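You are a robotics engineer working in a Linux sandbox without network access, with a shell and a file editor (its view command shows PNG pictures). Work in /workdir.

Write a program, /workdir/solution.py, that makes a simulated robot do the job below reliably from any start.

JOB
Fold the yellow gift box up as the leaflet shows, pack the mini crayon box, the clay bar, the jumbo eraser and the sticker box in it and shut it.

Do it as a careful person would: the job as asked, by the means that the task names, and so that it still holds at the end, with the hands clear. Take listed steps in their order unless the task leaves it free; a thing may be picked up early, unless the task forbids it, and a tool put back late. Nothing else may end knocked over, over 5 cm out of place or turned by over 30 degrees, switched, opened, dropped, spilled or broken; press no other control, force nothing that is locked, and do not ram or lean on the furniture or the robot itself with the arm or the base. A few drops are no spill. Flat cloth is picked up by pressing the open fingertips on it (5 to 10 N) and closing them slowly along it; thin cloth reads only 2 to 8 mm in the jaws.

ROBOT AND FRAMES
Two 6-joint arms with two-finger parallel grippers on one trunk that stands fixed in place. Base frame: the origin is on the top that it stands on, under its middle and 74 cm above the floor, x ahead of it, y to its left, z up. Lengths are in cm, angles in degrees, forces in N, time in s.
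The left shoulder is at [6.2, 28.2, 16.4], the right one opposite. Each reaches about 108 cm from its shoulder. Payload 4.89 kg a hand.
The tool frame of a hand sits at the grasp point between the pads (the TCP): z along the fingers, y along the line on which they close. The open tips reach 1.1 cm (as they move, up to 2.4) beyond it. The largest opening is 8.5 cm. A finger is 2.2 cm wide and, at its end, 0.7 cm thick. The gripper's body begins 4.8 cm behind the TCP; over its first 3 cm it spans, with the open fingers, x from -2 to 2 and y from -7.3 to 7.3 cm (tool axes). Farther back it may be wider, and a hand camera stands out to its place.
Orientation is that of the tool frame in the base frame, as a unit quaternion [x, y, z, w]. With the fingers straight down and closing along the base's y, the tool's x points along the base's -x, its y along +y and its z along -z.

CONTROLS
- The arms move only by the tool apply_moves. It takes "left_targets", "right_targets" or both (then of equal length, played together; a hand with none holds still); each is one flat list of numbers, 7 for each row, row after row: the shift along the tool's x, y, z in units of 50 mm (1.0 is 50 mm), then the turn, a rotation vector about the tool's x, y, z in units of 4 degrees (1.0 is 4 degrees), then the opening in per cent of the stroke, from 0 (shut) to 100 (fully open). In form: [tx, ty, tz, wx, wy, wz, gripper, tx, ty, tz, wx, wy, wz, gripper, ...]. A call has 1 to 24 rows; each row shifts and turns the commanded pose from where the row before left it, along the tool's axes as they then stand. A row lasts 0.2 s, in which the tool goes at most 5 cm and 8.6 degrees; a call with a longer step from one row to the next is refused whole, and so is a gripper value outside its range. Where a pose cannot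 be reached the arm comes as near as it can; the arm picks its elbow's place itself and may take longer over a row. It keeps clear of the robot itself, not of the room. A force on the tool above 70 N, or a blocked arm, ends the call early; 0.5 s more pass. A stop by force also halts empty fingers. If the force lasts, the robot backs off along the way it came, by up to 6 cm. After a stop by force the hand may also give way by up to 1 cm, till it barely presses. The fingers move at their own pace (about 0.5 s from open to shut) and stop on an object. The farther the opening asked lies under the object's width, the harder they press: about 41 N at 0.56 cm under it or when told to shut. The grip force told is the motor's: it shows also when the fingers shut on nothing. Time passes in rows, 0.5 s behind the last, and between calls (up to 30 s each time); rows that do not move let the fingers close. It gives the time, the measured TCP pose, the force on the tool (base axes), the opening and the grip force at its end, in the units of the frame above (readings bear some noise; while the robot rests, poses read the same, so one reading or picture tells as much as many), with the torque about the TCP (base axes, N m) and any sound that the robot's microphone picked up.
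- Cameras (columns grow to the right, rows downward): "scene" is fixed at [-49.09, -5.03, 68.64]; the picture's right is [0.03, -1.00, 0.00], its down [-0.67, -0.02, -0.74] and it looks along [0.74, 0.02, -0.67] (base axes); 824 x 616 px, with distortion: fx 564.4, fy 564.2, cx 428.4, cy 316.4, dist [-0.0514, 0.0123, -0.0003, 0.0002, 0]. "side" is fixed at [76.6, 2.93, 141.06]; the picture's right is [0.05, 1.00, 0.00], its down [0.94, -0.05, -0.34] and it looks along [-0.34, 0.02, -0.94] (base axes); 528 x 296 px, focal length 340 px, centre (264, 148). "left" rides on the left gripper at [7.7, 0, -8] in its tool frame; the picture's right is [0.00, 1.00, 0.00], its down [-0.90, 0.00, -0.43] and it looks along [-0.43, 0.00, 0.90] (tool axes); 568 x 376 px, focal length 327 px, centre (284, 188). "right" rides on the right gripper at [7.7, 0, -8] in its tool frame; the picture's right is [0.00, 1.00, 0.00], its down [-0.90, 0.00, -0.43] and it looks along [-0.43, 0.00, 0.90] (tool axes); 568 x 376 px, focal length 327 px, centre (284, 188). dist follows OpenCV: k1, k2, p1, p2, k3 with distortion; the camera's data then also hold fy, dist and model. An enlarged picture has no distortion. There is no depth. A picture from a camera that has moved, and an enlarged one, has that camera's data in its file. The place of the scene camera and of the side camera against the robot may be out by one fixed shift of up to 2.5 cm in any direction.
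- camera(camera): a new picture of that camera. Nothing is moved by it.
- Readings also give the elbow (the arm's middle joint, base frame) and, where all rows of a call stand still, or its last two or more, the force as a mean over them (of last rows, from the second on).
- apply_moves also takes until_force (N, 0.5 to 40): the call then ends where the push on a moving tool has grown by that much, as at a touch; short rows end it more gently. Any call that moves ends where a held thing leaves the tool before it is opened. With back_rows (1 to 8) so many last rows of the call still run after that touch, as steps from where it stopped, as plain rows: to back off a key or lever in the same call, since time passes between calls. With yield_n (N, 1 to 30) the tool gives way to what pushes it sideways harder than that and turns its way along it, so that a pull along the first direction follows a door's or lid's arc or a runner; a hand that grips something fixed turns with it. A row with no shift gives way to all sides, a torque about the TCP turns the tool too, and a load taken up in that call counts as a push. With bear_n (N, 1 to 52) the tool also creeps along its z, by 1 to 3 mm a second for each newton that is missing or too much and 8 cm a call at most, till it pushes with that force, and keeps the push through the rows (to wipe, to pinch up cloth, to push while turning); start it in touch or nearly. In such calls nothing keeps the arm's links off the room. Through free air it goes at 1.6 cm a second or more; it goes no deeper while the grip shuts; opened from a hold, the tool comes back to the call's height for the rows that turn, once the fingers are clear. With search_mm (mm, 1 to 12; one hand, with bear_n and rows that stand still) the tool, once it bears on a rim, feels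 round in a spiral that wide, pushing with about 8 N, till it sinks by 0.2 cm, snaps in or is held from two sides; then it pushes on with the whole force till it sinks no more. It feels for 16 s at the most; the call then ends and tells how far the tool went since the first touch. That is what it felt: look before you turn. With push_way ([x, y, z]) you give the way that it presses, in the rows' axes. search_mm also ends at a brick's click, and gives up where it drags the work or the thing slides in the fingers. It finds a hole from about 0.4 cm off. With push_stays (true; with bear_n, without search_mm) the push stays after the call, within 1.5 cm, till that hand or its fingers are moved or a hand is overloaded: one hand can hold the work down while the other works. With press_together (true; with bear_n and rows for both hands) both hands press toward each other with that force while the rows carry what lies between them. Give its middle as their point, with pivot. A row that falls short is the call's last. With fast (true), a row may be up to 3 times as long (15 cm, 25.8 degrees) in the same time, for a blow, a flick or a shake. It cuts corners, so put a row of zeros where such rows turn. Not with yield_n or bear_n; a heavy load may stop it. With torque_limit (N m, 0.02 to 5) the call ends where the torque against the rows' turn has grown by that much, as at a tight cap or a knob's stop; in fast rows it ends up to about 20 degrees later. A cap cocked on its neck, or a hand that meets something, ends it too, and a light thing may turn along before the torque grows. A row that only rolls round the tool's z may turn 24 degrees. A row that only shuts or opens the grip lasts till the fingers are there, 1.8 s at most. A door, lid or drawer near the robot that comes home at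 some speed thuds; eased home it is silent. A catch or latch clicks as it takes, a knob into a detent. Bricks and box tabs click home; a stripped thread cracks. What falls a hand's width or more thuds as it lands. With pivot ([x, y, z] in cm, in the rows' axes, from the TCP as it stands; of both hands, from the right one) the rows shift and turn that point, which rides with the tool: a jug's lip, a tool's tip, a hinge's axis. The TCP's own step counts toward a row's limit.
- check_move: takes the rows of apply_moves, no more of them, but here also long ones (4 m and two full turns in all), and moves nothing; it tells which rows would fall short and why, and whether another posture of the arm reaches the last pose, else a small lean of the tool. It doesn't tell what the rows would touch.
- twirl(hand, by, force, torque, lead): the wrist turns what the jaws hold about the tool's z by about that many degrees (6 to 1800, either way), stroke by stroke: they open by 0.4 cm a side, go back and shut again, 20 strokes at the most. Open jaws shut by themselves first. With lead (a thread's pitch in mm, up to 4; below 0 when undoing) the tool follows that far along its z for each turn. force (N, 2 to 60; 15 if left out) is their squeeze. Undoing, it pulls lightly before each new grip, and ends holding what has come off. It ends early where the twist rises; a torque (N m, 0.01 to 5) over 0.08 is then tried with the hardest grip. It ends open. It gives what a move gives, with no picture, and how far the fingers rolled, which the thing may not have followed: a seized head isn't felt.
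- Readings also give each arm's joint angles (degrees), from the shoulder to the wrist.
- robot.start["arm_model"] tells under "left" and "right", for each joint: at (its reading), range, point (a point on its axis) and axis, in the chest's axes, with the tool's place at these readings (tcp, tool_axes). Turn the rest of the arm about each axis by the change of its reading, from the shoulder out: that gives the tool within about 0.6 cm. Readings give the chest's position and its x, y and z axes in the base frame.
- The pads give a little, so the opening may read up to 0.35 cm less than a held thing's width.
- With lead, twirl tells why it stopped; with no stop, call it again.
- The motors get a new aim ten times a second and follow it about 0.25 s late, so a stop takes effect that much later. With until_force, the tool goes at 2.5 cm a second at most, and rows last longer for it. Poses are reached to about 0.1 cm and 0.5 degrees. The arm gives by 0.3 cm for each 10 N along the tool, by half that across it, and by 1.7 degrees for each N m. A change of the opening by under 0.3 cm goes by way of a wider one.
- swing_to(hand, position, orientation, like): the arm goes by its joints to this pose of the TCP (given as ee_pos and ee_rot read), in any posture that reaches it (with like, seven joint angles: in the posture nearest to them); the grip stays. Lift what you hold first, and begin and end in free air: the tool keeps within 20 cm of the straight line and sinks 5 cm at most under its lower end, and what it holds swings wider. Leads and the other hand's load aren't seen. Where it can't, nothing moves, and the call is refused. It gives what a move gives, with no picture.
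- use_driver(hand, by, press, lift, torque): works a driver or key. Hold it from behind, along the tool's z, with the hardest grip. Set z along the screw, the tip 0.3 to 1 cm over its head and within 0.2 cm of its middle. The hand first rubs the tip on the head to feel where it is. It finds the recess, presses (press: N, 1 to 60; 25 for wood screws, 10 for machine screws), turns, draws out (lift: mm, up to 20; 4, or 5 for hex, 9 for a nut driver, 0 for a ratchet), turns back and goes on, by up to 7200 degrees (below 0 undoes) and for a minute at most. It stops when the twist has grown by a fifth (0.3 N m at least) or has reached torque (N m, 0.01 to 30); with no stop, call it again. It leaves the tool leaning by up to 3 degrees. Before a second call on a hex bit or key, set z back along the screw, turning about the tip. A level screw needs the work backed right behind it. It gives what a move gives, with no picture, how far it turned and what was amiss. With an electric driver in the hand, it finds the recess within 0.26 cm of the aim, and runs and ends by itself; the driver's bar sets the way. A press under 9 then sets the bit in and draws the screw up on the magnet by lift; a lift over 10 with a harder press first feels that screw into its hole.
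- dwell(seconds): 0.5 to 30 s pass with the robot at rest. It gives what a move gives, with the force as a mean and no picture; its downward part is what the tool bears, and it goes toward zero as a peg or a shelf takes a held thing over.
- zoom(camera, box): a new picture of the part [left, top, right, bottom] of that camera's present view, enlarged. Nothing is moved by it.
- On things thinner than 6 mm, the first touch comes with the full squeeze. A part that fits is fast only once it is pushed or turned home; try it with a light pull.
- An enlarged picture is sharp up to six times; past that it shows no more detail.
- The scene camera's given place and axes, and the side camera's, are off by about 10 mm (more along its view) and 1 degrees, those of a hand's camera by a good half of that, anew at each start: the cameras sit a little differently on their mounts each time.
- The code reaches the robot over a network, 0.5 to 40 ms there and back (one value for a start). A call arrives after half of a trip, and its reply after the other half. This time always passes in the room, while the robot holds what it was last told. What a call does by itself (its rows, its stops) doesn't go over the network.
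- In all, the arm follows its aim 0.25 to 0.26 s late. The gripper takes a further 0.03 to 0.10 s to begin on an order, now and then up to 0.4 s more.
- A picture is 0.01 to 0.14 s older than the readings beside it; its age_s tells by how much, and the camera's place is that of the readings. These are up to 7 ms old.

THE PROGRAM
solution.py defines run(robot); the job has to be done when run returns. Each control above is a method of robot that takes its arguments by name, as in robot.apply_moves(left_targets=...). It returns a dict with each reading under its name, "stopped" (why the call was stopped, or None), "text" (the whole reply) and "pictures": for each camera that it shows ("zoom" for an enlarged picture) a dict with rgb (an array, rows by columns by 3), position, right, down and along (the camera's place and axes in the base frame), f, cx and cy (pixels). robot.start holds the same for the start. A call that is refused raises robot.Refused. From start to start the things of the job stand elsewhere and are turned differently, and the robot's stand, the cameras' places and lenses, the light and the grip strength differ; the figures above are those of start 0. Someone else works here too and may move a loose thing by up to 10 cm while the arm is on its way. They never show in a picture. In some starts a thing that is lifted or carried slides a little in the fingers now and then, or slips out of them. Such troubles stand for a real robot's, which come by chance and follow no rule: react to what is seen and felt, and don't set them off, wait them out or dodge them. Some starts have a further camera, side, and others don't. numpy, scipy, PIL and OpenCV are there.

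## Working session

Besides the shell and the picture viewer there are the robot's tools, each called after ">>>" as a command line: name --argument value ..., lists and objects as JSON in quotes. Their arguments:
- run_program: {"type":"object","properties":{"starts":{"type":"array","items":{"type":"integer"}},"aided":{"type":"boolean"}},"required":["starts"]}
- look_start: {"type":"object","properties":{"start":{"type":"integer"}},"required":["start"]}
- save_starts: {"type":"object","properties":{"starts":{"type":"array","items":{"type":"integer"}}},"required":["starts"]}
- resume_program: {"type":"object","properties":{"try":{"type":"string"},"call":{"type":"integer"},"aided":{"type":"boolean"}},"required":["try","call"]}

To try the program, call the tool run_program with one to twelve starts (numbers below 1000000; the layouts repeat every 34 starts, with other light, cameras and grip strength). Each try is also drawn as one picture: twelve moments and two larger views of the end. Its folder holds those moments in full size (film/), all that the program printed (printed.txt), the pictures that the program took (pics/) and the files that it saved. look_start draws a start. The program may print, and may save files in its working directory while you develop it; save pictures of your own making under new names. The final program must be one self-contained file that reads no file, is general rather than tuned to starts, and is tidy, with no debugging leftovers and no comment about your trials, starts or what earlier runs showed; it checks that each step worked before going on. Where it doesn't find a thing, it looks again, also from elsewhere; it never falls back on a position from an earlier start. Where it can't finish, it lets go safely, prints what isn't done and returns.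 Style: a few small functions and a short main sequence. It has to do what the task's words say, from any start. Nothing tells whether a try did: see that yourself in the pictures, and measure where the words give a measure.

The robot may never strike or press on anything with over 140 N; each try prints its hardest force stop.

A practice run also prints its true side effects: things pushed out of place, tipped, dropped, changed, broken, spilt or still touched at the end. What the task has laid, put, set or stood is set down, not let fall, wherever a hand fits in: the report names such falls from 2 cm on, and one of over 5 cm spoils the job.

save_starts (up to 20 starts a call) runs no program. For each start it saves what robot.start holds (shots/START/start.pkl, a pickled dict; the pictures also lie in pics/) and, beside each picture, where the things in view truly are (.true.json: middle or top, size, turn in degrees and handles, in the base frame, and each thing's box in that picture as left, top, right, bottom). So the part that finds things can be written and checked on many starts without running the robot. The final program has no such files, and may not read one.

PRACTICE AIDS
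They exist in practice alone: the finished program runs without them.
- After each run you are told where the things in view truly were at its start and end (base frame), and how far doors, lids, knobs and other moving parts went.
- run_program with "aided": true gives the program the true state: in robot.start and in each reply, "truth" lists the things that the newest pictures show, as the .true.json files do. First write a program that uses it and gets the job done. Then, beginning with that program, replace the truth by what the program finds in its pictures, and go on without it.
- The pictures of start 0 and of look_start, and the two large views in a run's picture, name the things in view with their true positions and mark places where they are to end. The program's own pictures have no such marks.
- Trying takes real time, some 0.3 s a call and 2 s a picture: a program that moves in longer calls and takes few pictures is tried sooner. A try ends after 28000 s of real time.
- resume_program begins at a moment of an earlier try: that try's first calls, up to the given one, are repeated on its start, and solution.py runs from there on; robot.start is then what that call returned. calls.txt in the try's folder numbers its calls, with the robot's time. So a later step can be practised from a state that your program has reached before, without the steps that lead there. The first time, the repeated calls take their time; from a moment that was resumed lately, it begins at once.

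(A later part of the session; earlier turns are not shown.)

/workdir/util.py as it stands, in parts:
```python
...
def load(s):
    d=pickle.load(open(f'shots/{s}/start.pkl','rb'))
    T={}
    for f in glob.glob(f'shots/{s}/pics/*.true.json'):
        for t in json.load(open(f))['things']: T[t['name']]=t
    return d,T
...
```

```bash
cd /workdir && cat src/d_pack.py; cat dev.py
```

```text
# ---------------------------------------------------------------- packing

def find_good(rig, good, *frames):
    """Look for one of the goods over each of these frames, from several sides because the wrappers gleam."""
    for aside in ([0, 0, 0], [6, 0, 0], [0, 6, 0], [0, -6, 0], [-4, 3, 0]):
        for frame in frames:
            rig.eye.look(*(frame.origin + aside)[:2], 34, 120, 14)
            found = rig.eye.spot(good)
            if found:
                return found
    raise Trouble(f'the {good.name} is not to be seen')


def lies_inside(good, frame, box):
    """Whether it lies clear of where the flaps of the lid come down."""
    corners = box.local(frame.world(np.c_[oblong(good.length, good.width), np.zeros(4)]))[:, :2]
    return (corners > [-7.3, -7.6]).all() and (corners < [5.8, 7.6]).all()


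def carry(arm, good, frame, box):
    """Take one of the goods by its long sides and set it down in the box."""
    grasp, rotation, _ = frame.reach([0, 0, .8], stance(wrap(frame.angle, 75, 180) - frame.angle), good.width)
    arm.approach((grasp + UP * 3, rotation, good.width + 2.2))
    need(not arm.shift(UP * -3, step=1, until_force=6), f'a finger lands beside the {good.name} on something')
    arm.grip(good.width - .7)
    need(abs(arm.gap() - good.width) < .6, f'the {good.name} is not in the jaws')
    goal, rotation, _ = box.reach([*good.place, .7], stance(180), good.width)
    try:
        arm.shift(UP * 5.8, step=2)
        arm.travel((goal + UP * 5.9, rotation, good.width - .7))
    finally:
        if arm.gap() > good.width - .5:
            arm.shift(UP * -6.4, step=.5, until_force=3)
        arm.grip(good.width + 1)


def pack(rig, good):
    carry(rig.right, good, find_good(rig, good, rig.tray, rig.box, rig.tray_home), rig.box)
    rig.find_open_box()
    frame = rig.eye.spot(good) or find_good(rig, good, rig.box, rig.tray)
    need(lies_inside(good, frame, rig.box), f'the {good.name} does not lie in its place')


# ---------------------------------------------------------------- shutting

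def lid_point(wall, lid, along, behind=.15):
    """The point (u, z) at a distance along the lid, for given folds of the back wall and the lid."""
    return (flap_point((-7.15, 0), 0, 4.85, wall, 0) + flap_point((0, 0), 0, along, wall + lid, behind) - UP * .15)[::2]


def swing_lid(arm, box):
    """Bring the lid over with the rear finger while the front finger steers the tuck in behind the front wall."""
    span = 3.5

    def at(point, lean, opening):
        return jaw(box, *point, lean, opening)

    def behind_edge(angle):
        bend = (angle - 32) / 11.6
        return lid_point(angle - bend, bend, 13.2) + [-.3, -1.6]

    def on_tuck(lid, tuck):
        ahead, below, _ = about(UP, tuck) @ [2.3, -.15, 0] + [0, .15, 0]
        back = np.sqrt(span ** 2 - below ** 2)
        return at(lid_point(90, lid, 13.2 + ahead - back), np.degrees(np.arctan2(below, back)) - 90 + lid, span)
    arm.rise()
    arm.travel(at(behind_edge(32) + [-2, 9], -15, 0))
    arm.follow([at(behind_edge(32) + [-2, 0], -15, 0)], step=3)
    arm.follow([at(behind_edge(angle), -3 - angle * .3, 0) for angle in np.linspace(32, 90, 9)]
               + [at(lid_point(90, lid, 11.3, .4), -35, 0) for lid in (12, 24, 36, 46)])
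    arm.follow([at(lid_point(90, 54, 11.3), -36, opening) for opening in np.linspace(0, span, 7)])
    arm.follow([on_tuck(lid, tuck) for lid, tuck in (
        (54, 45), (54, 60), (55, 75), (56, 90), (58, 103), (62, 110), (70, 110), (73, 107), (76, 103))], step=.6, turn=4)
    arm.follow([at(lid_point(90, lid, 10.3), lean, span) for lid, lean in ((77, 10), (82, -10), (90, -10))], step=.6, turn=4)


def shut(rig):
    """Shut the lid, then sight across it from behind to see that it stays down."""
    rig.right.hold(rig.box, [6.4, -5.5, 5.05], about([1, 0, 0], 15) @ stance(180, 0, 22), 18, spot=(-1.1, 0))
    swing_lid(rig.left, rig.box)
    rig.left.wait(8)
    rig.find_box(SHUT, 0, 36, 180, 14)
    rig.eye.look(*rig.box.world([-14, 0, 0])[:2], 24, rig.box.angle, -28)
    need(not rig.sees_card([7.3, 0, 6.2]), 'the lid does not stay shut')


def push_aside(rig):
    """Push the shut box back with open fingers till the tray's own place is free."""
    box, home = rig.box, rig.tray_home
    way = FINISHING_PLACE - box.origin
    stops = [box.origin + way * part for part in np.linspace(0, 1, 20)]
    stop = next((stop for stop in stops[10:] if np.linalg.norm(stop - home.origin) > 26), stops[-1])
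    heading = np.degrees(np.arctan2(-way[1], -way[0]))

    def at(frame, u):
        return frame.reach([u, 0, 2], stance(180, 0, 15), 7.5, (-1.1, 0))
    rig.right.approach(at(box, 9))
    rig.right.follow([at(box, 7.4), at(Frame(*stops[4][:2], heading), 7.4), at(Frame(*stop[:2], heading), 7.4),
                      at(Frame(*stop[:2], heading), 12)], step=1.5)
    rig.eye.look(*home.origin[:2], 36, 75, 20)
    need(not rig.eye.sees_card(home, *np.c_[oblong(16, 13), np.zeros(4)]), 'the box is in the way of the tray')


def return_tray(rig):
    slide_tray(rig, rig.tray_home)


# ---------------------------------------------------------------- the job

STEPS = [('find the tray', survey),
         ('slide the tray aside', park_tray),
         ('lay out the flat box', place_blank),
         ('raise the right side wall', partial(fold_side, side=-1)),
         ('raise the left side wall', partial(fold_side, side=1)),
         ('fold in the front ears', fold_front_ears),
         ('raise the front wall', raise_front_wall),
         ('lock the inner wall', lock_inner_wall),
         ('fold in the back ears', fold_back_ears),
         ('crease the back wall', fold_back_wall),
         ('fold the right flap of the lid', fold_right_lid_flap),
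         ('fold the left flap of the lid', fold_left_lid_flap),
         ('fold the tuck', fold_tuck),
         ('tip the box back', tip_back),
         *[(f'pack the {good.name}', partial(pack, good=good)) for good in GOODS],
         ('shut the lid', shut),
         ('push the box aside', push_aside),
         ('slide the tray back', return_tray)]


def attempt(rig, step, errors):
    """Do a step. If it fails, let go, find the box anew and try again. Tells whether it worked."""
    for _ in range(4):
        try:
            step(rig)
            return True
        except errors as error:
            print(f'Trouble: {error}.')
        for arm in (rig.left, rig.right):
            with suppress(*errors):
                arm.let_go()
        if rig.last_look:
            with suppress(*errors):
                rig.find_box(*rig.last_look)
    return False


def run(robot):
    rig, errors = Rig(robot), (Trouble, robot.Refused)
    for index, (_, step) in enumerate(STEPS):
        if not attempt(rig, step, errors):
            print('Not done: ' + ', '.join(name for name, _ in STEPS[index:]) + '.')
            break
    else:
        print('The box is folded, packed and shut.')
    for arm in (rig.left, rig.right):
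        with suppress(*errors):
            arm.rest()


# ======== DEV ========
import sys, traceback, json, time
T0=time.time()
np.set_printoptions(precision=2, suppress=True, linewidth=200)
SH={'left side':'Ls','right side':'Rs','left front ear':'Lfe','right front ear':'Rfe','left back ear':'Lbe','right back ear':'Rbe','front wall':'F','wall top':'T','inner wall':'I','back wall':'B','lid':'Lid','left lid wing':'Lw','right lid wing':'Rw','lid flap':'Tk'}
LOG=open('log.txt','w'); MV=open('moves.txt','w')
def log(*a): print(*a,file=LOG,flush=True)
RIG=[]; TRUTH={}; CALL=[0]; VERB=[False]
class Spy:
    def __init__(s,r): s.r=r; s.start=r.start; s.Refused=r.Refused
    def __getattr__(s,n):
        def f(**k):
            r=getattr(s.r,n)(**k); CALL[0]+=1
            if n=='camera':
                TRUTH.clear(); TRUTH.update({t['name']:t for t in r.get('truth',[])})
            else:
                h='left' if 'left_targets' in k else 'right'
                odd=[l[:170] for l in r['text'].split('\n') if any(w in l for w in ('heard','out of reach','stopped in')) and 'as much as was asked' not in l]
                if odd: log('  !!',CALL[0],f"t{r['time']:.0f}",odd)
                if n=='dwell' and k['seconds']>1: log('  dwell',CALL[0],r['left_ft_force'],r['right_ft_force'])
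                if n=='apply_moves':
                    R_=Rotation.from_quat(r[h+'_ee_rot']).as_matrix(); b=RIG[0].box if RIG else None; tp=np.array(r[h+'_ee_pos'])+R_[:,2]*tip_length(r[h+'_finger_gap']); F=np.array(r[h+'_ft_force'])
                    print(CALL[0],f"t{r['time']:.0f}",h[0],len(k[h+'_targets'])//7,'tip',b.local(tp) if b else tp,'F',(F@b.axes if b else F).round(1),'gap',r[h+'_finger_gap'],r['stopped'] or '',file=MV,flush=True)
                if VERB[0] and n=='apply_moves': log('    mv',CALL[0],h,len(k[h+'_targets'])//7,r[h+'_ee_pos'],r[h+'_ft_force'],r[h+'_finger_gap'])
            return r
        return f
def angles(): return ' '.join(f"{SH.get(k[16:],k[16:])}={v['now']:.0f}" for k,v in sorted(TRUTH.items()) if 'now' in v and abs(v['now'])>1.5)
def err(shape,fr):
    isbox=getattr(shape,'colour',0) is yellow
    t=TRUTH.get({'tray':'blue goods tray'}.get(shape.name,shape.name)) or (TRUTH.get('yellow gift box') if isbox else None)
    if not t or fr is None: return ''
    a=t['yaw']-(0 if shape.name=='tray' else 90); c=np.array(t['centre'])
    if isbox and t.get('tilt',0)>10: c=c+unit(a)*7.15*(1-np.cos(np.radians(t['tilt'])))
    return f"err {(fr.origin-c*[1,1,0])@fr.axes[:,:2]} {wrap(fr.angle-a,0,180):.1f}"
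_find=Eye.find
def find_(s,shape,*a,**k):
    f=_find(s,shape,*a,**k); log(' find',CALL[0],shape.name,f.pose,err(shape,f),angles(),s.error*[1,1,1,1,1,1,100] if k.get('learn') else ''); return f
Eye.find=find_
_spot=Eye.spot
def spot_(s,good):
    f=_spot(s,good); log(' spot',CALL[0],good.name,f and f.pose,err(good,f)); return f
Eye.spot=spot_
def traced(n):
    g=globals()[n]
    def f(*a,**k):
        log(n,'@',CALL[0],f'{time.time()-T0:.0f}s'); r=g(*a,**k)
        if isinstance(r,(float,bool,np.bool_)): log('  ->',round(float(r),2))
        return r
    globals()[n]=f
for n in 'drag_blank turn_blank raise_flap fold_ear roll_inner_wall take_side_wall swing_lid'.split(): traced(n)
_sees=Eye.sees_card
def sees_(s,fr,*pts):
    c=s.view.colours(fr.world([pts]),s.error); log(' sees',yellow(c)[0],'HIDDEN' if (c.max(-1)<25).any() else '',angles()); return _sees(s,fr,*pts)
Eye.sees_card=sees_
def peek(rig,tag='',cams=('scene','right','left')):
    T={}
    for c in cams: rig.right.robot.camera(camera=c); T.update(TRUTH)
    TRUTH.update(T); t=T.get('yellow gift box',{}); log('##',tag,t.get('centre'),t.get('yaw',90)-90,t.get('tilt'),angles())
def state(rig):
    p=lambda f:f and f.pose.round(2).tolist()
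    return dict(box=p(rig.box),tray=p(rig.tray),home=p(rig.tray_home),error=rig.eye.error.round(4).tolist(),bal=rig.eye.balance.round(3).tolist(),room=rig.left.headroom,heard=rig.left.heard+rig.right.heard)
def restore(rig,st):
    f=lambda p:p and Frame(*p)
    rig.box,rig.tray,rig.tray_home=f(st['box']),f(st['tray']),f(st['home']); rig.eye.error=np.array(st['error']); rig.eye.balance=np.array(st.get('bal',[1,1,1])); rig.keep_above(st['room']); rig.left.heard=st['heard']
    for a in (rig.left,rig.right):
        if a.gap()<.3: a.aim=(*a.aim[:2],0)
STF=open('states.txt','w'); RESUME={}; STOP=[None]
def wrapstep(name,step):
    def f(rig):
        RIG[:]=[rig]
        if RESUME: CALL[0]=RESUME['call']; restore(rig,RESUME); RESUME.clear()
        if name==STOP[0]: raise SystemExit
        log('*',name,'@',CALL[0],f'{time.time()-T0:.0f}s'); print('*',name,file=MV); print(json.dumps(dict(state(rig),step=name,call=CALL[0])),file=STF,flush=True)
        try: step(rig)
        except Exception:
            log('FAIL',[f'{f.name}:{f.lineno}' for f in traceback.extract_tb(sys.exc_info()[2]) if f.name!='f'],repr(sys.exc_info()[1])); peek(rig,'fail'); raise
    return f
_run=run
def run(robot):
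    try:
        if 'trial' in globals():
            rig=Rig(Spy(robot)); RIG[:]=[rig]; trial(rig); raise SystemExit
        names=[n for n,_ in STEPS]
        STEPS[:]=[(n,wrapstep(n,f)) for n,f in STEPS][names.index(RESUME['step']) if RESUME else 0:]
        _run(Spy(robot))
    except SystemExit: print('partial trial ended')
```

```bash
cd /workdir && cat runs/063_start104/log.txt | cut -c1-260 | head -20; python - <<'P'
import pickle,glob
for s in range(40):
    d=pickle.load(open(f'shots/{s}/start.pkl','rb'))
    print(s,d['right_ee_pos'],d['right_ee_rot'],d['right_joint angles'],'|',d['left_ee_pos'],d['left_ee_rot'],d['left_joint angles'])
P
```

```text
* find the tray @ 0 0s
  !! 2 t3 ['right hand out of reach, approached as far as the arm can: row 9 (row 9: joint 6 at its end (1 is at the shoulder); short by 0.9 cm and 4.0 degrees)']
FAIL ['survey:448', 'look:306', 'travel:169', 'follow:139', 'need:26'] Trouble('the right arm cannot reach its pose')
## fail [15.7, 20.4, 0.2] 78.0 0 
* find the tray @ 5 6s
  !! 7 t5 ['right hand out of reach, approached as far as the arm can: row 1 (row 1: joint 6 at its end (1 is at the shoulder); short by 1.5 cm and 6.0 degrees)']
FAIL ['survey:448', 'look:306', 'travel:169', 'follow:139', 'need:26'] Trouble('the right arm cannot reach its pose')
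## fail [15.7, 20.4, 0.2] 78.0 0 
* find the tray @ 10 9s
  !! 12 t7 ['right hand out of reach, approached as far as the arm can: row 1 (row 1: joint 6 at its end (1 is at the shoulder); short by 1.3 cm and 6.0 degrees)']
FAIL ['survey:448', 'look:306', 'travel:169', 'follow:139', 'need:26'] Trouble('the right arm cannot reach its pose')
## fail [15.7, 20.4, 0.2] 78.0 0 
* find the tray @ 15 12s
  !! 17 t8 ['right hand out of reach, approached as far as the arm can: row 1 (row 1: joint 6 at its end (1 is at the shoulder); short by 1.4 cm and 6.0 degrees)']
FAIL ['survey:448', 'look:306', 'travel:169', 'follow:139', 'need:26'] Trouble('the right arm cannot reach its pose')
## fail [15.7, 20.4, 0.2] 78.0 0 
  !! 22 t12 ['right hand out of reach, approached as far as the arm can: row 1 (row 1: joint 6 at its end (1 is at the shoulder); short by 1.1 cm and 1.0 degrees)']
0 [63.59, -35.85, 29.9] [0.0, 1.0, 0.0, 0.0] [-7.3, 10.0, 0.0, 86.1, 96.1, 90.0, -7.3] | [59.1, 29.52, 30.11] [0.0, 1.0, 0.0, 0.0] [-1.0, 5.3, 0.0, 91.1, 96.4, 90.0, -1.0]
1 [54.25, -14.28, 26.91] [0.0, 1.0, 0.0, 0.0] [15.9, 7.5, 0.0, 93.5, 100.9, 90.0, 15.9] | [61.11, 34.18, 31.31] [0.0, 1.0, 0.0, 0.0] [-5.9, 6.7, 0.0, 87.8, 94.5, 90.0, -5.9]
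2 [74.32, -22.61, 24.78] [0.0, 1.0, 0.0, 0.0] [5.0, 29.3, 0.0, 67.3, 96.6, 90.0, 5.0] | [60.59, 35.54, 27.26] [0.0, 1.0, 0.0, 0.0] [-7.4, 6.5, 0.0, 94.1, 100.6, 90.0, -7.4]
3 [47.4, 2.34, 24.82] [0.0, 1.0, 0.0, 0.0] [34.2, 14.9, 0.0, 87.6, 102.5, 90.0, 34.2] | [45.83, 50.32, 33.14] [0.0, 1.0, 0.0, 0.0] [-31.1, -14.7, 0.0, 104.9, 90.2, 90.0, -31.1]
4 [58.18, -28.39, 25.08] [0.0, 1.0, 0.0, 0.0] [0.2, 5.7, 0.0, 98.2, 103.9, 90.0, 0.2] | [67.27, 22.16, 23.52] [0.0, 1.0, 0.0, 0.0] [5.9, 20.3, 0.0, 82.3, 102.6, 90.0, 5.9]
5 [61.74, -48.54, 27.19] [0.0, 1.0, 0.0, 0.0] [-20.5, 8.0, 0.0, 92.4, 100.4, 90.0, -20.5] | [51.71, 21.79, 26.44] [0.0, 1.0, 0.0, 0.0] [8.3, -0.2, 0.0, 102.4, 102.1, 90.0, 8.3]
6 [47.31, 3.82, 28.67] [0.0, 1.0, 0.0, 0.0] [35.4, 15.4, 0.0, 81.2, 96.6, 90.0, 35.4] | [47.42, 49.81, 32.91] [0.0, 1.0, 0.0, 0.0] [-29.2, -12.5, 0.0, 103.7, 91.1, 90.0, -29.2]
7 [55.02, -11.03, 24.35] [0.0, 1.0, 0.0, 0.0] [18.9, 11.3, 0.0, 92.7, 104.1, 90.0, 18.9] | [56.11, 53.88, 32.92] [0.0, 1.0, 0.0, 0.0] [-28.4, 0.8, 0.0, 91.8, 92.6, 90.0, -28.4]
8 [53.65, -16.47, 28.1] [0.0, 1.0, 0.0, 0.0] [13.8, 5.0, 0.0, 94.4, 99.4, 90.0, 13.8] | [55.18, 30.18, 25.87] [0.0, 1.0, 0.0, 0.0] [-1.9, 0.8, 0.0, 102.2, 103.0, 90.0, -1.9]
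9 [52.61, -19.47, 33.37] [0.0, 1.0, 0.0, 0.0] [10.8, 1.1, 0.0, 90.8, 92.0, 90.0, 10.8] | [60.82, 43.12, 24.43] [0.0, 1.0, 0.0, 0.0] [-15.3, 7.1, 0.0, 97.6, 104.7, 90.0, -15.3]
10 [38.67, 3.7, 31.73] [0.0, 1.0, 0.0, 0.0] [40.6, 7.4, 0.0, 86.5, 93.8, 90.0, 40.6] | [53.45, 48.55, 29.02] [0.0, 1.0, 0.0, 0.0] [-24.1, -3.8, 0.0, 102.0, 98.2, 90.0, -24.1]
11 [54.73, -12.29, 33.64] [0.0, 1.0, 0.0, 0.0] [17.8, 8.5, 0.0, 82.4, 90.9, 90.0, 17.8] | [55.85, 34.18, 30.19] [0.0, 1.0, 0.0, 0.0] [-6.5, -0.4, 0.0, 97.1, 96.6, 90.0, -6.5]
12 [53.85, -31.48, 32.37] [0.0, 1.0, 0.0, 0.0] [-3.5, -2.8, 0.0, 96.1, 93.3, 90.0, -3.5] | [53.93, 15.44, 27.76] [0.0, 1.0, 0.0, 0.0] [14.9, 6.1, 0.0, 93.7, 99.8, 90.0, 14.9]
13 [59.96, -28.19, 28.06] [0.0, 1.0, 0.0, 0.0] [0.4, 7.2, 0.0, 92.0, 99.2, 90.0, 0.4] | [57.59, 20.41, 25.82] [0.0, 1.0, 0.0, 0.0] [8.8, 8.1, 0.0, 94.3, 102.5, 90.0, 8.8]
14 [53.82, -15.88, 27.07] [0.0, 1.0, 0.0, 0.0] [14.4, 5.8, 0.0, 95.1, 100.9, 90.0, 14.4] | [55.12, 31.82, 32.63] [0.0, 1.0, 0.0, 0.0] [-3.8, -1.1, 0.0, 94.1, 93.0, 90.0, -3.8]
15 [48.59, -43.74, 27.22] [0.0, 1.0, 0.0, 0.001] [-20.7, -11.2, 0.0, 111.0, 100.0, 89.9, -20.7] | [67.17, 32.29, 26.47] [0.0, 1.0, 0.0, 0.0] [-3.5, 16.2, 0.0, 83.4, 99.6, 90.0, -3.5]
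16 [57.4, -35.19, 32.52] [0.0, 1.0, 0.0, 0.001] [-7.5, 1.2, 0.0, 92.0, 93.3, 89.9, -7.5] | [62.84, 12.95, 23.96] [0.0, 1.0, 0.0, 0.0] [15.0, 19.4, 0.0, 82.8, 102.2, 90.0, 15.0]
17 [55.17, -10.25, 27.64] [-0.001, 1.0, 0.0, 0.0] [19.6, 11.2, 0.0, 88.0, 99.2, 90.0, 19.5] | [60.35, 50.59, 28.23] [0.0, 1.0, 0.0, 0.0] [-23.0, 6.3, 0.0, 92.8, 99.1, 90.0, -23.0]
18 [51.09, -23.2, 27.42] [0.0, 1.0, 0.0, 0.0] [6.7, -2.1, 0.0, 102.7, 100.6, 90.0, 6.7] | [53.45, 17.08, 30.64] [0.0, 1.0, 0.0, 0.0] [13.2, 3.9, 0.0, 91.9, 95.8, 90.0, 13.2]
19 [68.09, -27.15, 25.72] [0.0, 1.0, 0.0, 0.0] [1.4, 18.9, 0.0, 80.9, 99.8, 90.0, 1.4] | [60.28, 20.54, 31.31] [0.0, 1.0, 0.0, 0.0] [8.3, 10.4, 0.0, 83.5, 94.0, 90.0, 8.3]
20 [48.56, -43.73, 27.18] [0.0, 1.0, 0.0, 0.0] [-20.7, -11.1, 0.0, 111.0, 99.9, 90.0, -20.7] | [63.47, 44.35, 33.14] [0.0, 1.0, 0.0, 0.0] [-15.8, 9.2, 0.0, 82.3, 91.5, 90.0, -15.8]
21 [48.56, -43.73, 27.18] [0.0, 1.0, 0.0, 0.0] [-20.7, -11.1, 0.0, 111.0, 99.9, 90.0, -20.7] | [60.66, 32.25, 28.65] [0.0, 1.0, 0.0, 0.0] [-3.9, 6.9, 0.0, 91.5, 98.4, 90.0, -3.9]
22 [70.52, -26.59, 23.38] [0.0, 1.0, 0.0, 0.0] [1.8, 23.0, 0.0, 78.7, 101.7, 90.0, 1.8] | [59.93, 22.36, 32.21] [0.0, 1.0, 0.0, 0.0] [6.5, 9.0, 0.0, 83.8, 92.9, 90.0, 6.5]
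23 [64.63, -14.04, 24.7] [0.0, 1.0, 0.0, 0.0] [13.6, 20.7, 0.0, 80.0, 100.7, 90.0, 13.6] | [67.48, 44.65, 30.0] [0.0, 1.0, 0.0, 0.0] [-15.0, 15.0, 0.0, 79.7, 94.7, 90.0, -15.0]
24 [38.22, 6.91, 26.99] [0.0, 1.0, 0.001, 0.0] [43.4, 11.4, 0.0, 88.7, 100.2, 90.0, 43.4] | [43.66, 61.57, 31.58] [0.0, 1.0, 0.0, 0.0] [-45.8, -12.0, 0.0, 105.2, 93.2, 90.0, -45.8]
25 [70.75, -32.04, 28.52] [0.0, 1.0, 0.0, 0.0] [-3.1, 20.8, 0.0, 74.2, 95.0, 90.0, -3.1] | [66.21, 30.26, 28.53] [0.0, 1.0, 0.0, 0.0] [-1.6, 14.9, 0.0, 82.0, 96.9, 90.0, -1.6]
26 [54.19, -14.56, 23.91] [0.0, 1.0, 0.0, 0.0] [15.7, 8.1, 0.0, 97.2, 105.3, 90.0, 15.7] | [61.04, 48.57, 31.75] [0.0, 1.0, 0.0, 0.0] [-20.8, 6.3, 0.0, 87.6, 93.9, 90.0, -20.8]
27 [75.16, -19.64, 25.89] [0.0, 1.0, 0.0, 0.0] [7.3, 31.7, 0.0, 62.0, 93.6, 90.0, 7.3] | [62.17, 42.38, 32.81] [0.0, 1.0, 0.0, 0.0] [-14.2, 7.3, 0.0, 85.0, 92.3, 90.0, -14.2]
28 [38.59, -4.38, 34.23] [0.0, 1.0, 0.0, 0.0] [-115.3, -81.6, 0.0, 57.7, -23.9, 90.0, -115.3] | [59.06, 32.48, 28.25] [0.0, 1.0, 0.0, 0.0] [-4.2, 4.8, 0.0, 94.5, 99.3, 90.0, -4.2]
29 [52.79, -19.05, 32.26] [0.0, 1.0, 0.0, 0.0] [11.2, 1.7, 0.0, 91.9, 93.5, 90.0, 11.2] | [69.52, 37.53, 25.05] [0.0, 1.0, 0.0, 0.0] [-8.1, 18.8, 0.0, 82.0, 100.8, 90.0, -8.1]
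30 [47.4, -2.55, 29.24] [0.0, 1.0, 0.0, 0.0] [30.1, 9.1, 0.0, 88.2, 97.2, 90.0, 30.1] | [37.68, 47.58, 28.34] [0.0, 1.0, 0.0, 0.0] [-34.6, -28.0, 0.0, 120.0, 92.0, 90.0, -34.6]
31 [38.57, -4.6, 34.26] [0.0, 1.0, 0.0, 0.0] [-115.4, -81.7, 0.0, 58.1, -23.6, 90.0, -115.4] | [52.94, 35.4, 23.63] [0.0, 1.0, 0.0, 0.0] [-8.4, -2.9, 0.0, 109.2, 106.3, 90.0, -8.4]
32 [61.91, -30.9, 26.96] [0.0, 1.0, 0.0, 0.0] [-2.4, 9.3, 0.0, 91.3, 100.6, 90.0, -2.4] | [67.29, 35.53, 24.53] [-0.001, 1.0, 0.0, 0.0] [-6.5, 16.2, 0.0, 86.2, 102.4, 90.0, -6.5]
33 [53.59, -16.65, 33.59] [0.0, 1.0, 0.0, 0.0] [13.6, 4.1, 0.0, 87.4, 91.4, 90.0, 13.6] | [54.24, 26.83, 24.92] [0.0, 1.0, 0.0, 0.0] [2.1, 1.1, 0.0, 103.4, 104.4, 90.0, 2.1]
34 [63.37, -33.29, 31.19] [0.0, 1.0, 0.0, 0.0] [-4.7, 10.0, 0.0, 84.3, 94.2, 90.0, -4.7] | [53.83, 15.8, 32.61] [0.0, 1.0, 0.0, 0.0] [14.5, 5.0, 0.0, 87.8, 92.8, 90.0, 14.5]
35 [55.46, -8.54, 24.02] [-0.001, 1.0, 0.001, 0.0] [21.1, 13.8, 0.0, 90.2, 104.0, 89.9, 21.0] | [64.39, 43.45, 25.29] [-0.001, 1.0, 0.0, 0.0] [-14.7, 11.7, 0.0, 90.9, 102.6, 90.0, -14.6]
36 [55.01, -11.04, 21.25] [0.0, 1.0, 0.0, 0.0] [-134.4, -92.7, 0.0, 55.1, -37.6, 90.0, -134.4] | [60.37, 44.85, 28.62] [0.0, 1.0, 0.0, 0.0] [-17.2, 5.4, 0.0, 93.2, 98.6, 90.0, -17.2]
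37 [38.75, 2.52, 34.2] [0.0, 1.0, 0.0, 0.0] [39.6, 6.0, 0.0, 84.4, 90.4, 90.0, 39.6] | [45.96, 48.86, 32.56] [0.0, 1.0, 0.0, 0.0] [-29.0, -14.9, 0.0, 105.9, 91.1, 90.0, -29.0]
38 [59.09, -26.41, 34.24] [0.0, 1.0, 0.0, 0.0] [2.3, 6.1, 0.0, 84.2, 90.3, 90.0, 2.3] | [57.55, 15.51, 27.68] [0.0, 1.0, 0.0, 0.0] [13.8, 10.4, 0.0, 88.8, 99.2, 90.0, 13.8]
39 [61.73, -48.55, 27.2] [0.0, 1.0, 0.0, 0.0] [-20.5, 8.0, 0.0, 92.4, 100.4, 90.0, -20.5] | [52.14, 20.75, 28.47] [0.0, 1.0, 0.0, 0.0] [9.5, 0.4, 0.0, 98.7, 99.1, 90.0, 9.5]
```

```bash
cd /workdir && grep -A40 'shut the lid' runs/063_start108/log.txt | cut -c1-230; grep -A30 'shut the lid' runs/063_start108/moves.txt | cut -c1-200
```

```text
* shut the lid @ 380 600s
swing_lid @ 384 605s
  !! 390 t700 ['stopped in row 3 (left hand): the held thing left the tool; the commanded pose is now the measured one']
FAIL ['shut:857', 'swing_lid:851', 'follow:141', 'need:26'] Trouble('the left hand was stopped (stopped in row 3 (left hand): the held thing left the tool; the commanded pose is now the measured one)')
## fail [42.3, -1.9, 0.2] -26.0 0 F=89 I=88 Lfe=90 Lw=92 Ls=90 Lid=78 Tk=89 Rfe=90 Rw=93 Rs=89 T=91
 find 399 open box [ 42.27  -1.9  -26.68] err [-0.02 -0.02] -0.7 B=86 Lbe=89 Lw=92 Ls=90 Lid=78 Tk=89 Rbe=89 Rw=93 Rs=89 T=91 
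* shut the lid @ 399 630s
swing_lid @ 403 635s
  !! 409 t728 ['stopped in row 3 (left hand): the held thing left the tool; the commanded pose is now the measured one']
FAIL ['shut:857', 'swing_lid:851', 'follow:141', 'need:26'] Trouble('the left hand was stopped (stopped in row 3 (left hand): the held thing left the tool; the commanded pose is now the measured one)')
## fail [42.2, -1.8, 0.2] -26.0 0 F=89 I=88 Lfe=90 Lw=92 Ls=90 Lid=78 Tk=89 Rfe=90 Rw=93 T=91
 find 418 open box [ 42.18  -1.82 -27.17] err [-0.   -0.03] -1.2 B=86 Lbe=89 Lw=92 Ls=90 Lid=78 Tk=89 Rbe=89 Rw=93 Rs=89 T=91 
* shut the lid @ 418 660s
swing_lid @ 422 665s
  !! 428 t756 ['stopped in row 3 (left hand): the held thing left the tool; the commanded pose is now the measured one']
FAIL ['shut:857', 'swing_lid:851', 'follow:141', 'need:26'] Trouble('the left hand was stopped (stopped in row 3 (left hand): the held thing left the tool; the commanded pose is now the measured one)')
## fail [42.1, -1.7, 0.2] -27.0 0 F=89 I=88 Lfe=90 Lw=92 Ls=90 Lid=78 Tk=89 Rfe=90 Rw=93 T=91
 find 437 open box [ 42.05  -1.76 -27.56] err [-0.02 -0.08] -0.6 B=86 Lbe=89 Lw=92 Ls=90 Lid=78 Tk=89 Rbe=89 Rw=93 Rs=89 T=91 
* shut the lid @ 437 689s
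swing_lid @ 441 693s
  !! 447 t785 ['stopped in row 6 (left hand): the held thing left the tool; the commanded pose is now the measured one']
FAIL ['shut:857', 'swing_lid:851', 'follow:141', 'need:26'] Trouble('the left hand was stopped (stopped in row 6 (left hand): the held thing left the tool; the commanded pose is now the measured one)')
## fail [41.7, -1.8, 0.2] -25.0 0 F=89 I=88 Lfe=90 Lw=92 Ls=90 Lid=78 Tk=89 Rfe=90 Rw=93 T=91
 find 457 open box [ 41.67  -1.81 -25.75] err [-0.03 -0.02] -0.8 B=86 Lbe=89 Lw=92 Ls=90 Lid=78 Tk=89 Rbe=89 Rw=93 Rs=89 T=91 
* shut the lid
381 t682 r 6 tip [ 7.34 -5.44 16.93] F [0.  0.4 0.6] gap 0.0 
382 t683 r 4 tip [ 7.57 -5.47  5.31] F [ 0.4 -0.   0. ] gap 0.0 
383 t684 r 7 tip [ 7.53 -5.45  5.02] F [ 0.8 -0.3  1.3] gap 0.0 stopped in row 3 (right hand): the force on the tool changed by as much as was asked; the commanded pose now lies on the row's line, as 
384 t685 r 4 tip [ 7.55 -5.43  4.95] F [-1.  -1.1 17.3] gap 0.0 
385 t688 l 8 tip [-24.77   3.42  16.79] F [ 0.5 -0.6 -0.3] gap 0.0 
386 t689 l 3 tip [-24.95   3.52   8.05] F [-0.6  0.1  0.9] gap 0.0 
387 t692 l 13 tip [ 0.63  3.43 13.18] F [-0.8  0.7  1. ] gap 0.0 
388 t694 l 7 tip [ 3.39  3.46 12.77] F [-0.9 -0.1  1.3] gap 3.46 
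389 t699 l 24 tip [4.42 3.41 7.09] F [-1.9  1.2 10.8] gap 3.67 
390 t700 l 13 tip [4.42 3.41 7.27] F [-0.4 -2.1  3.5] gap 3.52 stopped in row 3 (left hand): the held thing left the tool; the commanded pose is now the measured one
394 t701 l 4 tip [ 4.4   3.47 22.05] F [-1.   0.  -0.3] gap 3.5 
395 t703 r 4 tip [ 7.33 -5.37 21.33] F [ 0.1 -2.5 -2.1] gap 0.0 
396 t705 l 9 tip [-14.65  28.55  17.41] F [0.5 0.4 0.5] gap 0.0 
397 t707 r 6 tip [-4.16  0.07 19.26] F [-0.4  0.1 -0.1] gap 0.0 
* shut the lid
400 t710 r 6 tip [ 7.53 -5.41 17.31] F [ 0.4 -0.3 -0.1] gap 0.0 
401 t711 r 4 tip [ 7.37 -5.43  5.38] F [ 0.2 -0.2 -0.4] gap 0.0 
402 t712 r 7 tip [ 7.38 -5.44  5.03] F [ 0.7  0.  -0.2] gap 0.0 stopped in row 3 (right hand): the force on the tool changed by as much as was asked; the commanded pose now lies on the row's line, as 
403 t713 r 4 tip [ 7.44 -5.4   4.95] F [-1.  -3.  17.9] gap 0.0 
404 t716 l 8 tip [-25.06   3.51  16.83] F [0.1 0.7 0.5] gap 0.0 
405 t717 l 3 tip [-24.62   3.29   8.15] F [-0.5 -0.8  0.7] gap 0.0 
406 t720 l 13 tip [ 0.75  3.5  13.05] F [ 0.4 -0.3 -0.7] gap 0.0 
407 t722 l 7 tip [ 3.2   3.58 12.87] F [ 0.2  0.2 -0.3] gap 3.47 
408 t727 l 24 tip [4.38 3.53 7.1 ] F [-3.7  0.3 11.3] gap 3.67 
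409 t728 l 13 tip [4.34 3.55 7.27] F [-0.9 -0.2  3.8] gap 3.52 stopped in row 3 (left hand): the held thing left the tool; the commanded pose is now the measured one
413 t730 l 4 tip [ 4.32  3.61 21.96] F [ 0.4  0.2 -0.3] gap 3.48 
414 t731 r 4 tip [ 7.1  -5.35 21.47] F [-0.6 -2.6 -3.8] gap 0.0 
415 t733 l 9 tip [-14.46  28.56  17.51] F [ 0.4  1.3 -1.3] gap 0.03 
416 t735 r 6 tip [-4.14  0.24 19.4 ] F [-0.1  0.7  0.3] gap 0.0 
* shut the lid
419 t738 r 6 tip [ 7.6  -5.44 17.09] F [-1.3 -0.   1.1] gap 0.0 
420 t739 r 4 tip [ 7.26 -5.57  5.43] F [-0.1  0.  -0.4] gap 0.0 
421 t740 r 7 tip [ 7.35 -5.45  5.02] F [0.2 0.4 1.2] gap 0.0 stopped in row 3 (right hand): the force on the tool changed by as much as was asked; the commanded pose now lies on the row's line, as far
422 t742 r 4 tip [ 7.45 -5.45  4.94] F [-1.  -2.9 18.9] gap 0.0 
423 t744 l 8 tip [-24.83   3.77  16.89] F [ 0.5  0.4 -1.1] gap 0.03 
424 t745 l 3 tip [-24.61   3.51   8.14] F [-0.3  0.2  0.1] gap 0.03 
425 t748 l 13 tip [ 0.5   3.53 13.16] F [-0.6  0.3 -1.2] gap 0.03 
426 t750 l 7 tip [ 3.26  3.4  12.79] F [0.3 0.  0.5] gap 3.53 
427 t755 l 24 tip [4.34 3.56 7.1 ] F [-3.7 -0.8  9.6] gap 3.71 
428 t756 l 13 tip [4.32 3.55 7.22] F [-0.5 -0.8  4.6] gap 3.6 stopped in row 3 (left hand): the held thing left the tool; the commanded pose is now the measured one
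432 t758 l 4 tip [ 4.17  3.59 21.88] F [-1.3  0.  -0.2] gap 3.5 
433 t759 r 4 tip [ 7.21 -5.42 21.55] F [-0.4 -0.3  0.6] gap 0.0 
434 t761 l 9 tip [-14.71  28.    17.59] F [ 0.  -0.3  1.2] gap 0.02 
435 t763 r 6 tip [-3.97 -0.16 19.85] F [0.2 0.  0. ] gap 0.0 
* shut the lid
438 t766 r 6 tip [ 7.32 -5.3  17.2 ] F [-0.1 -0.3 -0.7] gap 0.0 
439 t767 r 4 tip [ 7.46 -5.29  5.33] F [-0.2 -0.5 -1. ] gap 0.0 
440 t768 r 7 tip [ 7.48 -5.29  5.05] F [ 0.3 -0.1  0.4] gap 0.0 stopped in row 3 (right hand): the force on the tool changed by as much as was asked; the commanded pose now lies on the row's line, as 
441 t770 r 4 tip [ 7.52 -5.27  4.94] F [-1.6 -1.2 18.1] gap 0.0 
442 t772 l 8 tip [-24.8    3.42  16.94] F [-0.3 -0.1 -0.6] gap 0.02 
443 t773 l 3 tip [-24.84   3.46   8.02] F [-0.8 -0.2  0.3] gap 0.02 
444 t776 l 13 tip [ 0.75  3.69 13.2 ] F [-0.8 -1.5  0.6] gap 0.02 
445 t778 l 7 tip [ 3.32  3.59 12.93] F [-0.2 -0.1  0.3] gap 3.55 
446 t783 l 24 tip [4.28 3.48 7.41] F [-4.3 -2.3 13.2] gap 4.0 
447 t785 l 13 tip [4.49 3.52 7.83] F [0.4 0.4 0.7] gap 4.94 stopped in row 6 (left hand): the held thing left the tool; the commanded pose is now the measured one
451 t786 l 2 tip [4.62 3.51 8.31] F [ 0.3 -0.8 -0.5] gap 6.9 
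452 t787 l 4 tip [ 4.62  3.39 22.11] F [-0.1  0.  -0.4] gap 6.9 
453 t789 r 4 tip [ 7.41 -5.25 21.43] F [-1.7 -0.1  0.6] gap 0.0 
454 t791 l 8 tip [-14.69  28.06  17.57] F [ 0.4 -0.   0.1] gap 0.0 
455 t793 r 6 tip [-4.05  0.03 19.38] F [-0.2 -0.   0.3] gap 0.0 
458 t797 r 13 tip [  5.51 -15.39  17.57] F [ 0.2 -0.5  0.2] gap 0.0 
```

```bash
cd /workdir && grep -B6 -A20 'lock the inner' runs/063_start135/log.txt | cut -c1-230; grep -A45 'lock the inner' runs/063_start135/moves.txt | cut -c1-200
```

```text
* raise the front wall @ 133 212s
 sees [-0.14 -0.14]  Lbe=-11 Ls=84 Rbe=-10 Rfe=83 Rs=83
raise_flap @ 137 217s
  dwell 146 [2.5, 0.7, 1.4] [-2.9, -3.9, 24.9]
  dwell 153 [1.6, 5.3, -3.6] [-1.1, -3.9, 26.8]
 find 162 lid [30.23  6.33 24.59] err [-0.18  0.01] -0.4 F=50 I=3 Lbe=-11 Ls=83 Rbe=-10 Rfe=83 Rs=82 T=39 
* lock the inner wall @ 162 265s
roll_inner_wall @ 166 270s
FAIL ['lock_inner_wall:674', 'roll_inner_wall:668', 'need:26'] Trouble('the inner wall does not lie against the front wall')
## fail [30.2, 6.4, 0.1] 25.0 0 F=90 I=91 Lbe=-11 Lfe=90 Ls=89 Rbe=-10 Rfe=90 Rs=89 T=76
 find 184 lid [30.11  6.35 25.02] err [-0.1  -0.01] 0.0 F=52 I=48 Lbe=-11 Ls=86 Rbe=-10 Rfe=84 Rs=86 T=55 
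* lock the inner wall @ 184 300s
roll_inner_wall @ 188 304s
  !! 194 t341 ['stopped in row 3 (left hand): the held thing left the tool; the commanded pose is now the measured one']
FAIL ['lock_inner_wall:674', 'roll_inner_wall:667', 'follow:141', 'need:26'] Trouble('the left hand was stopped (stopped in row 3 (left hand): the held thing left the tool; the commanded pose is now the measured one)')
## fail [30.0, 6.4, 0.1] 26.0 0 F=89 I=60 Lbe=-11 Lfe=90 Ls=88 Rbe=-10 Rfe=90 Rs=88 T=71
 find 204 lid [29.91  6.29 25.3 ] err [-0.13 -0.06] 0.3 F=52 I=37 Lbe=-11 Ls=86 Rbe=-10 Rfe=84 Rs=86 T=55 
* lock the inner wall @ 204 335s
roll_inner_wall @ 208 339s
  !! 214 t375 ['stopped in row 2 (left hand): the held thing left the tool; the commanded pose is now the measured one']
FAIL ['lock_inner_wall:674', 'roll_inner_wall:667', 'follow:141', 'need:26'] Trouble('the left hand was stopped (stopped in row 2 (left hand): the held thing left the tool; the commanded pose is now the measured one)')
## fail [29.9, 6.4, 0.1] 26.0 0 F=91 I=51 Lbe=-11 Lfe=92 Ls=88 Rbe=-10 Rfe=92 Rs=88 T=70
 find 224 lid [29.84  6.25 25.46] err [-0.08 -0.02] -0.5 F=52 I=41 Lbe=-11 Ls=86 Rbe=-10 Rfe=84 Rs=86 T=55 
* lock the inner wall @ 224 372s
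roll_inner_wall @ 228 376s
  !! 234 t409 ['stopped in row 2 (left hand): the held thing left the tool; the commanded pose is now the measured one']
FAIL ['lock_inner_wall:674', 'roll_inner_wall:667', 'follow:141', 'need:26'] Trouble('the left hand was stopped (stopped in row 2 (left hand): the held thing left the tool; the commanded pose is now the measured one)')
## fail [29.7, 6.3, 0.1] 26.0 0 F=91 I=55 Lbe=-11 Lfe=92 Ls=88 Rbe=-10 Rfe=92 Rs=88 T=72
 find 244 lid [29.72  6.23 25.65] err [-0.1  -0.03] -0.3 F=52 I=39 Lbe=-11 Ls=86 Rbe=-10 Rfe=84 Rs=86 T=55 
* lock the inner wall
163 t290 r 5 tip [-4.4   0.13  9.58] F [-0.5 -0.6  0.5] gap 0.02 
164 t291 r 3 tip [-4.08 -0.08  1.15] F [-0.8  0.2 -1. ] gap 0.02 
165 t292 r 7 tip [-3.97 -0.08  0.51] F [0.6 0.1 0.4] gap 0.02 stopped in row 4 (right hand): the force on the tool changed by as much as was asked; the commanded pose now lies on the row's line, as fa
166 t293 r 4 tip [-3.96 -0.05  0.32] F [-2.9 -3.7 24.6] gap 0.02 
167 t295 l 6 tip [14.28  3.51  9.99] F [-0.2 -0.1  0.9] gap 4.31 
168 t300 l 24 tip [6.44 3.45 6.18] F [0.4 1.1 0.4] gap 4.31 
169 t304 l 17 tip [6.34 3.47 1.61] F [-1.2 -1.   3.6] gap 4.34 
170 t306 l 7 tip [6.21 3.51 1.16] F [3.8 0.8 3.7] gap 3.76 
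171 t307 l 3 tip [6.59 3.53 1.25] F [9.3 2.8 4.2] gap 2.93 
172 t309 l 2 tip [6.45 3.59 1.33] F [12.2  1.8  1.7] gap 2.57 
173 t310 l 3 tip [6.4  3.56 1.45] F [14.1  2.8  3.1] gap 2.05 
174 t311 l 2 tip [6.43 3.63 1.46] F [12.8  2.9 -2.6] gap 1.78 
178 t313 l 2 tip [6.44 3.66 1.67] F [-2.1 -0.7  1.1] gap 3.81 
179 t314 l 3 tip [ 5.99  3.61 13.83] F [-0.5  0.3  0.2] gap 3.75 
180 t315 r 4 tip [-3.85 -0.11 13.09] F [-0.3 -0.1  0.3] gap 0.02 
181 t317 l 5 tip [20.36 16.72 17.76] F [0.2 0.6 0.4] gap 0.0 
182 t319 r 5 tip [-7.99  3.62 25.4 ] F [-0.7 -0.7 -0.3] gap 0.02 
* lock the inner wall
185 t321 r 5 tip [-4.    0.13  9.51] F [ 0.2 -0.8 -0.7] gap 0.02 
186 t322 r 3 tip [-4.27 -0.05  1.29] F [-0.1  0.3  0.3] gap 0.02 
187 t324 r 7 tip [-4.29 -0.04  0.48] F [0.  0.3 1.4] gap 0.02 stopped in row 5 (right hand): the force on the tool changed by as much as was asked; the commanded pose now lies on the row's line, as fa
188 t325 r 4 tip [-4.26 -0.    0.34] F [-3.8 -3.5 25.2] gap 0.02 
189 t327 l 6 tip [14.08  3.48 10.23] F [-0.1  0.2 -0.6] gap 4.32 
190 t332 l 24 tip [7.29 3.52 6.33] F [ 2.6 -2.   4.4] gap 4.46 
191 t337 l 18 tip [6.81 3.42 1.51] F [4.5 0.2 5.5] gap 5.02 
192 t338 l 7 tip [6.39 3.46 1.78] F [ 6.9 -0.1  6.7] gap 6.91 
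193 t340 l 3 tip [6.53 3.43 1.67] F [ 2.8 -3.   2.2] gap 6.75 
194 t341 l 3 tip [5.76 3.46 1.92] F [ 2.  -0.4  4.5] gap 7.44 stopped in row 3 (left hand): the held thing left the tool; the commanded pose is now the measured one
198 t347 l 2 tip [5.85 3.44 2.85] F [-2.3  5.5 19.8] gap 7.95 
199 t348 l 3 tip [ 5.79  3.61 13.13] F [0.4 0.  0. ] gap 8.51 
200 t349 r 4 tip [-4.16  0.22 13.13] F [-0.6  0.4 -0.7] gap 0.02 
201 t351 l 5 tip [20.72 16.36 17.41] F [0.7 0.1 1. ] gap 0.0 
202 t353 r 5 tip [-8.02  3.45 25.43] F [-0.3  0.9  0. ] gap 0.02 
* lock the inner wall
205 t355 r 5 tip [-4.15  0.13  9.34] F [-0.3  0.3 -0.2] gap 0.02 
206 t357 r 3 tip [-4.1  -0.15  1.37] F [-0.4 -0.3  0.1] gap 0.02 
207 t358 r 7 tip [-4.01 -0.1   0.51] F [-0.3  0.8  1. ] gap 0.02 stopped in row 6 (right hand): the force on the tool changed by as much as was asked; the commanded pose now lies on the row's line, as
208 t360 r 4 tip [-4.   -0.11  0.34] F [-4.2 -3.1 25.2] gap 0.02 
209 t361 l 6 tip [14.    3.39  9.92] F [ 0.  -0.2  1.1] gap 4.26 
210 t367 l 24 tip [6.9  3.62 6.3 ] F [ 2.5 -0.1  4.4] gap 4.42 
211 t371 l 17 tip [6.76 3.58 1.92] F [ 0.6 -1.3  3.5] gap 5.17 
212 t372 l 6 tip [6.54 3.49 2.02] F [ 9.3 -0.2  9.6] gap 6.39 
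213 t374 l 3 tip [6.78 3.51 1.93] F [ 4.7 -2.2  7. ] gap 6.15 
214 t375 l 2 tip [5.51 3.53 2.36] F [4.4 0.9 6.5] gap 7.4 stopped in row 2 (left hand): the held thing left the tool; the commanded pose is now the measured one
218 t381 l 2 tip [5.57 3.46 3.2 ] F [-1.6  3.9 17.8] gap 8.08 
219 t382 l 3 tip [ 5.4   3.51 13.  ] F [-0.3 -0.9  0. ] gap 8.54 
220 t384 r 4 tip [-3.84 -0.25 13.07] F [ 1.2 -0.5 -0.8] gap 0.02 
221 t385 l 5 tip [20.87 16.38 17.67] F [0.1 0.6 0.5] gap 0.0 
222 t387 r 5 tip [-8.09  3.87 25.54] F [ 0.1 -0.2 -0.2] gap 0.02 
* lock the inner wall
225 t390 r 5 tip [-4.16 -0.01  9.45] F [-0.4  0.4 -0.3] gap 0.02 
226 t391 r 3 tip [-4.09  0.    1.06] F [-0.2 -0.9  0.7] gap 0.02 
227 t392 r 7 tip [-4.01 -0.03  0.52] F [-0.3  0.1  0.5] gap 0.02 stopped in row 5 (right hand): the force on the tool changed by as much as was asked; the commanded pose now lies on the row's line, as
228 t394 r 4 tip [-4.02  0.01  0.35] F [-3.9 -3.  23.6] gap 0.02 
229 t395 l 6 tip [14.2   3.58 10.11] F [-0.2 -0.4 -0.2] gap 4.27 
230 t401 l 24 tip [6.6  3.45 6.14] F [2.3 0.2 2.9] gap 4.47 
231 t405 l 17 tip [6.47 3.33 1.79] F [2.  0.  6.1] gap 5.26 
232 t406 l 7 tip [6.33 3.3  2.  ] F [ 9.8 -0.6  9.2] gap 6.75 
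233 t408 l 3 tip [6.58 3.34 1.88] F [ 7.  -0.6  7. ] gap 6.46 
234 t409 l 2 tip [5.6  3.33 2.16] F [3.8 3.2 5.3] gap 7.4 stopped in row 2 (left hand): the held thing left the tool; the commanded pose is now the measured one
238 t415 l 2 tip [5.43 3.29 2.78] F [-4.9  3.7 18.2] gap 7.96 
239 t416 l 3 tip [ 5.39  3.18 13.27] F [ 0.2 -0.7 -0.5] gap 8.52 
240 t417 r 4 tip [-4.11  0.07 12.97] F [ 0.  -0.4  0.4] gap 0.02 
241 t419 l 5 tip [21.19 16.33 17.75] F [-0.7  0.3 -0.1] gap 0.03 
242 t421 r 5 tip [-7.81  3.65 25.63] F [ 0.6  0.1 -0.1] gap 0.02 
245 t424 r 8 tip [ -1.24 -26.49  17.6 ] F [-0.4 -0.1  0.5] gap 0.02 
```

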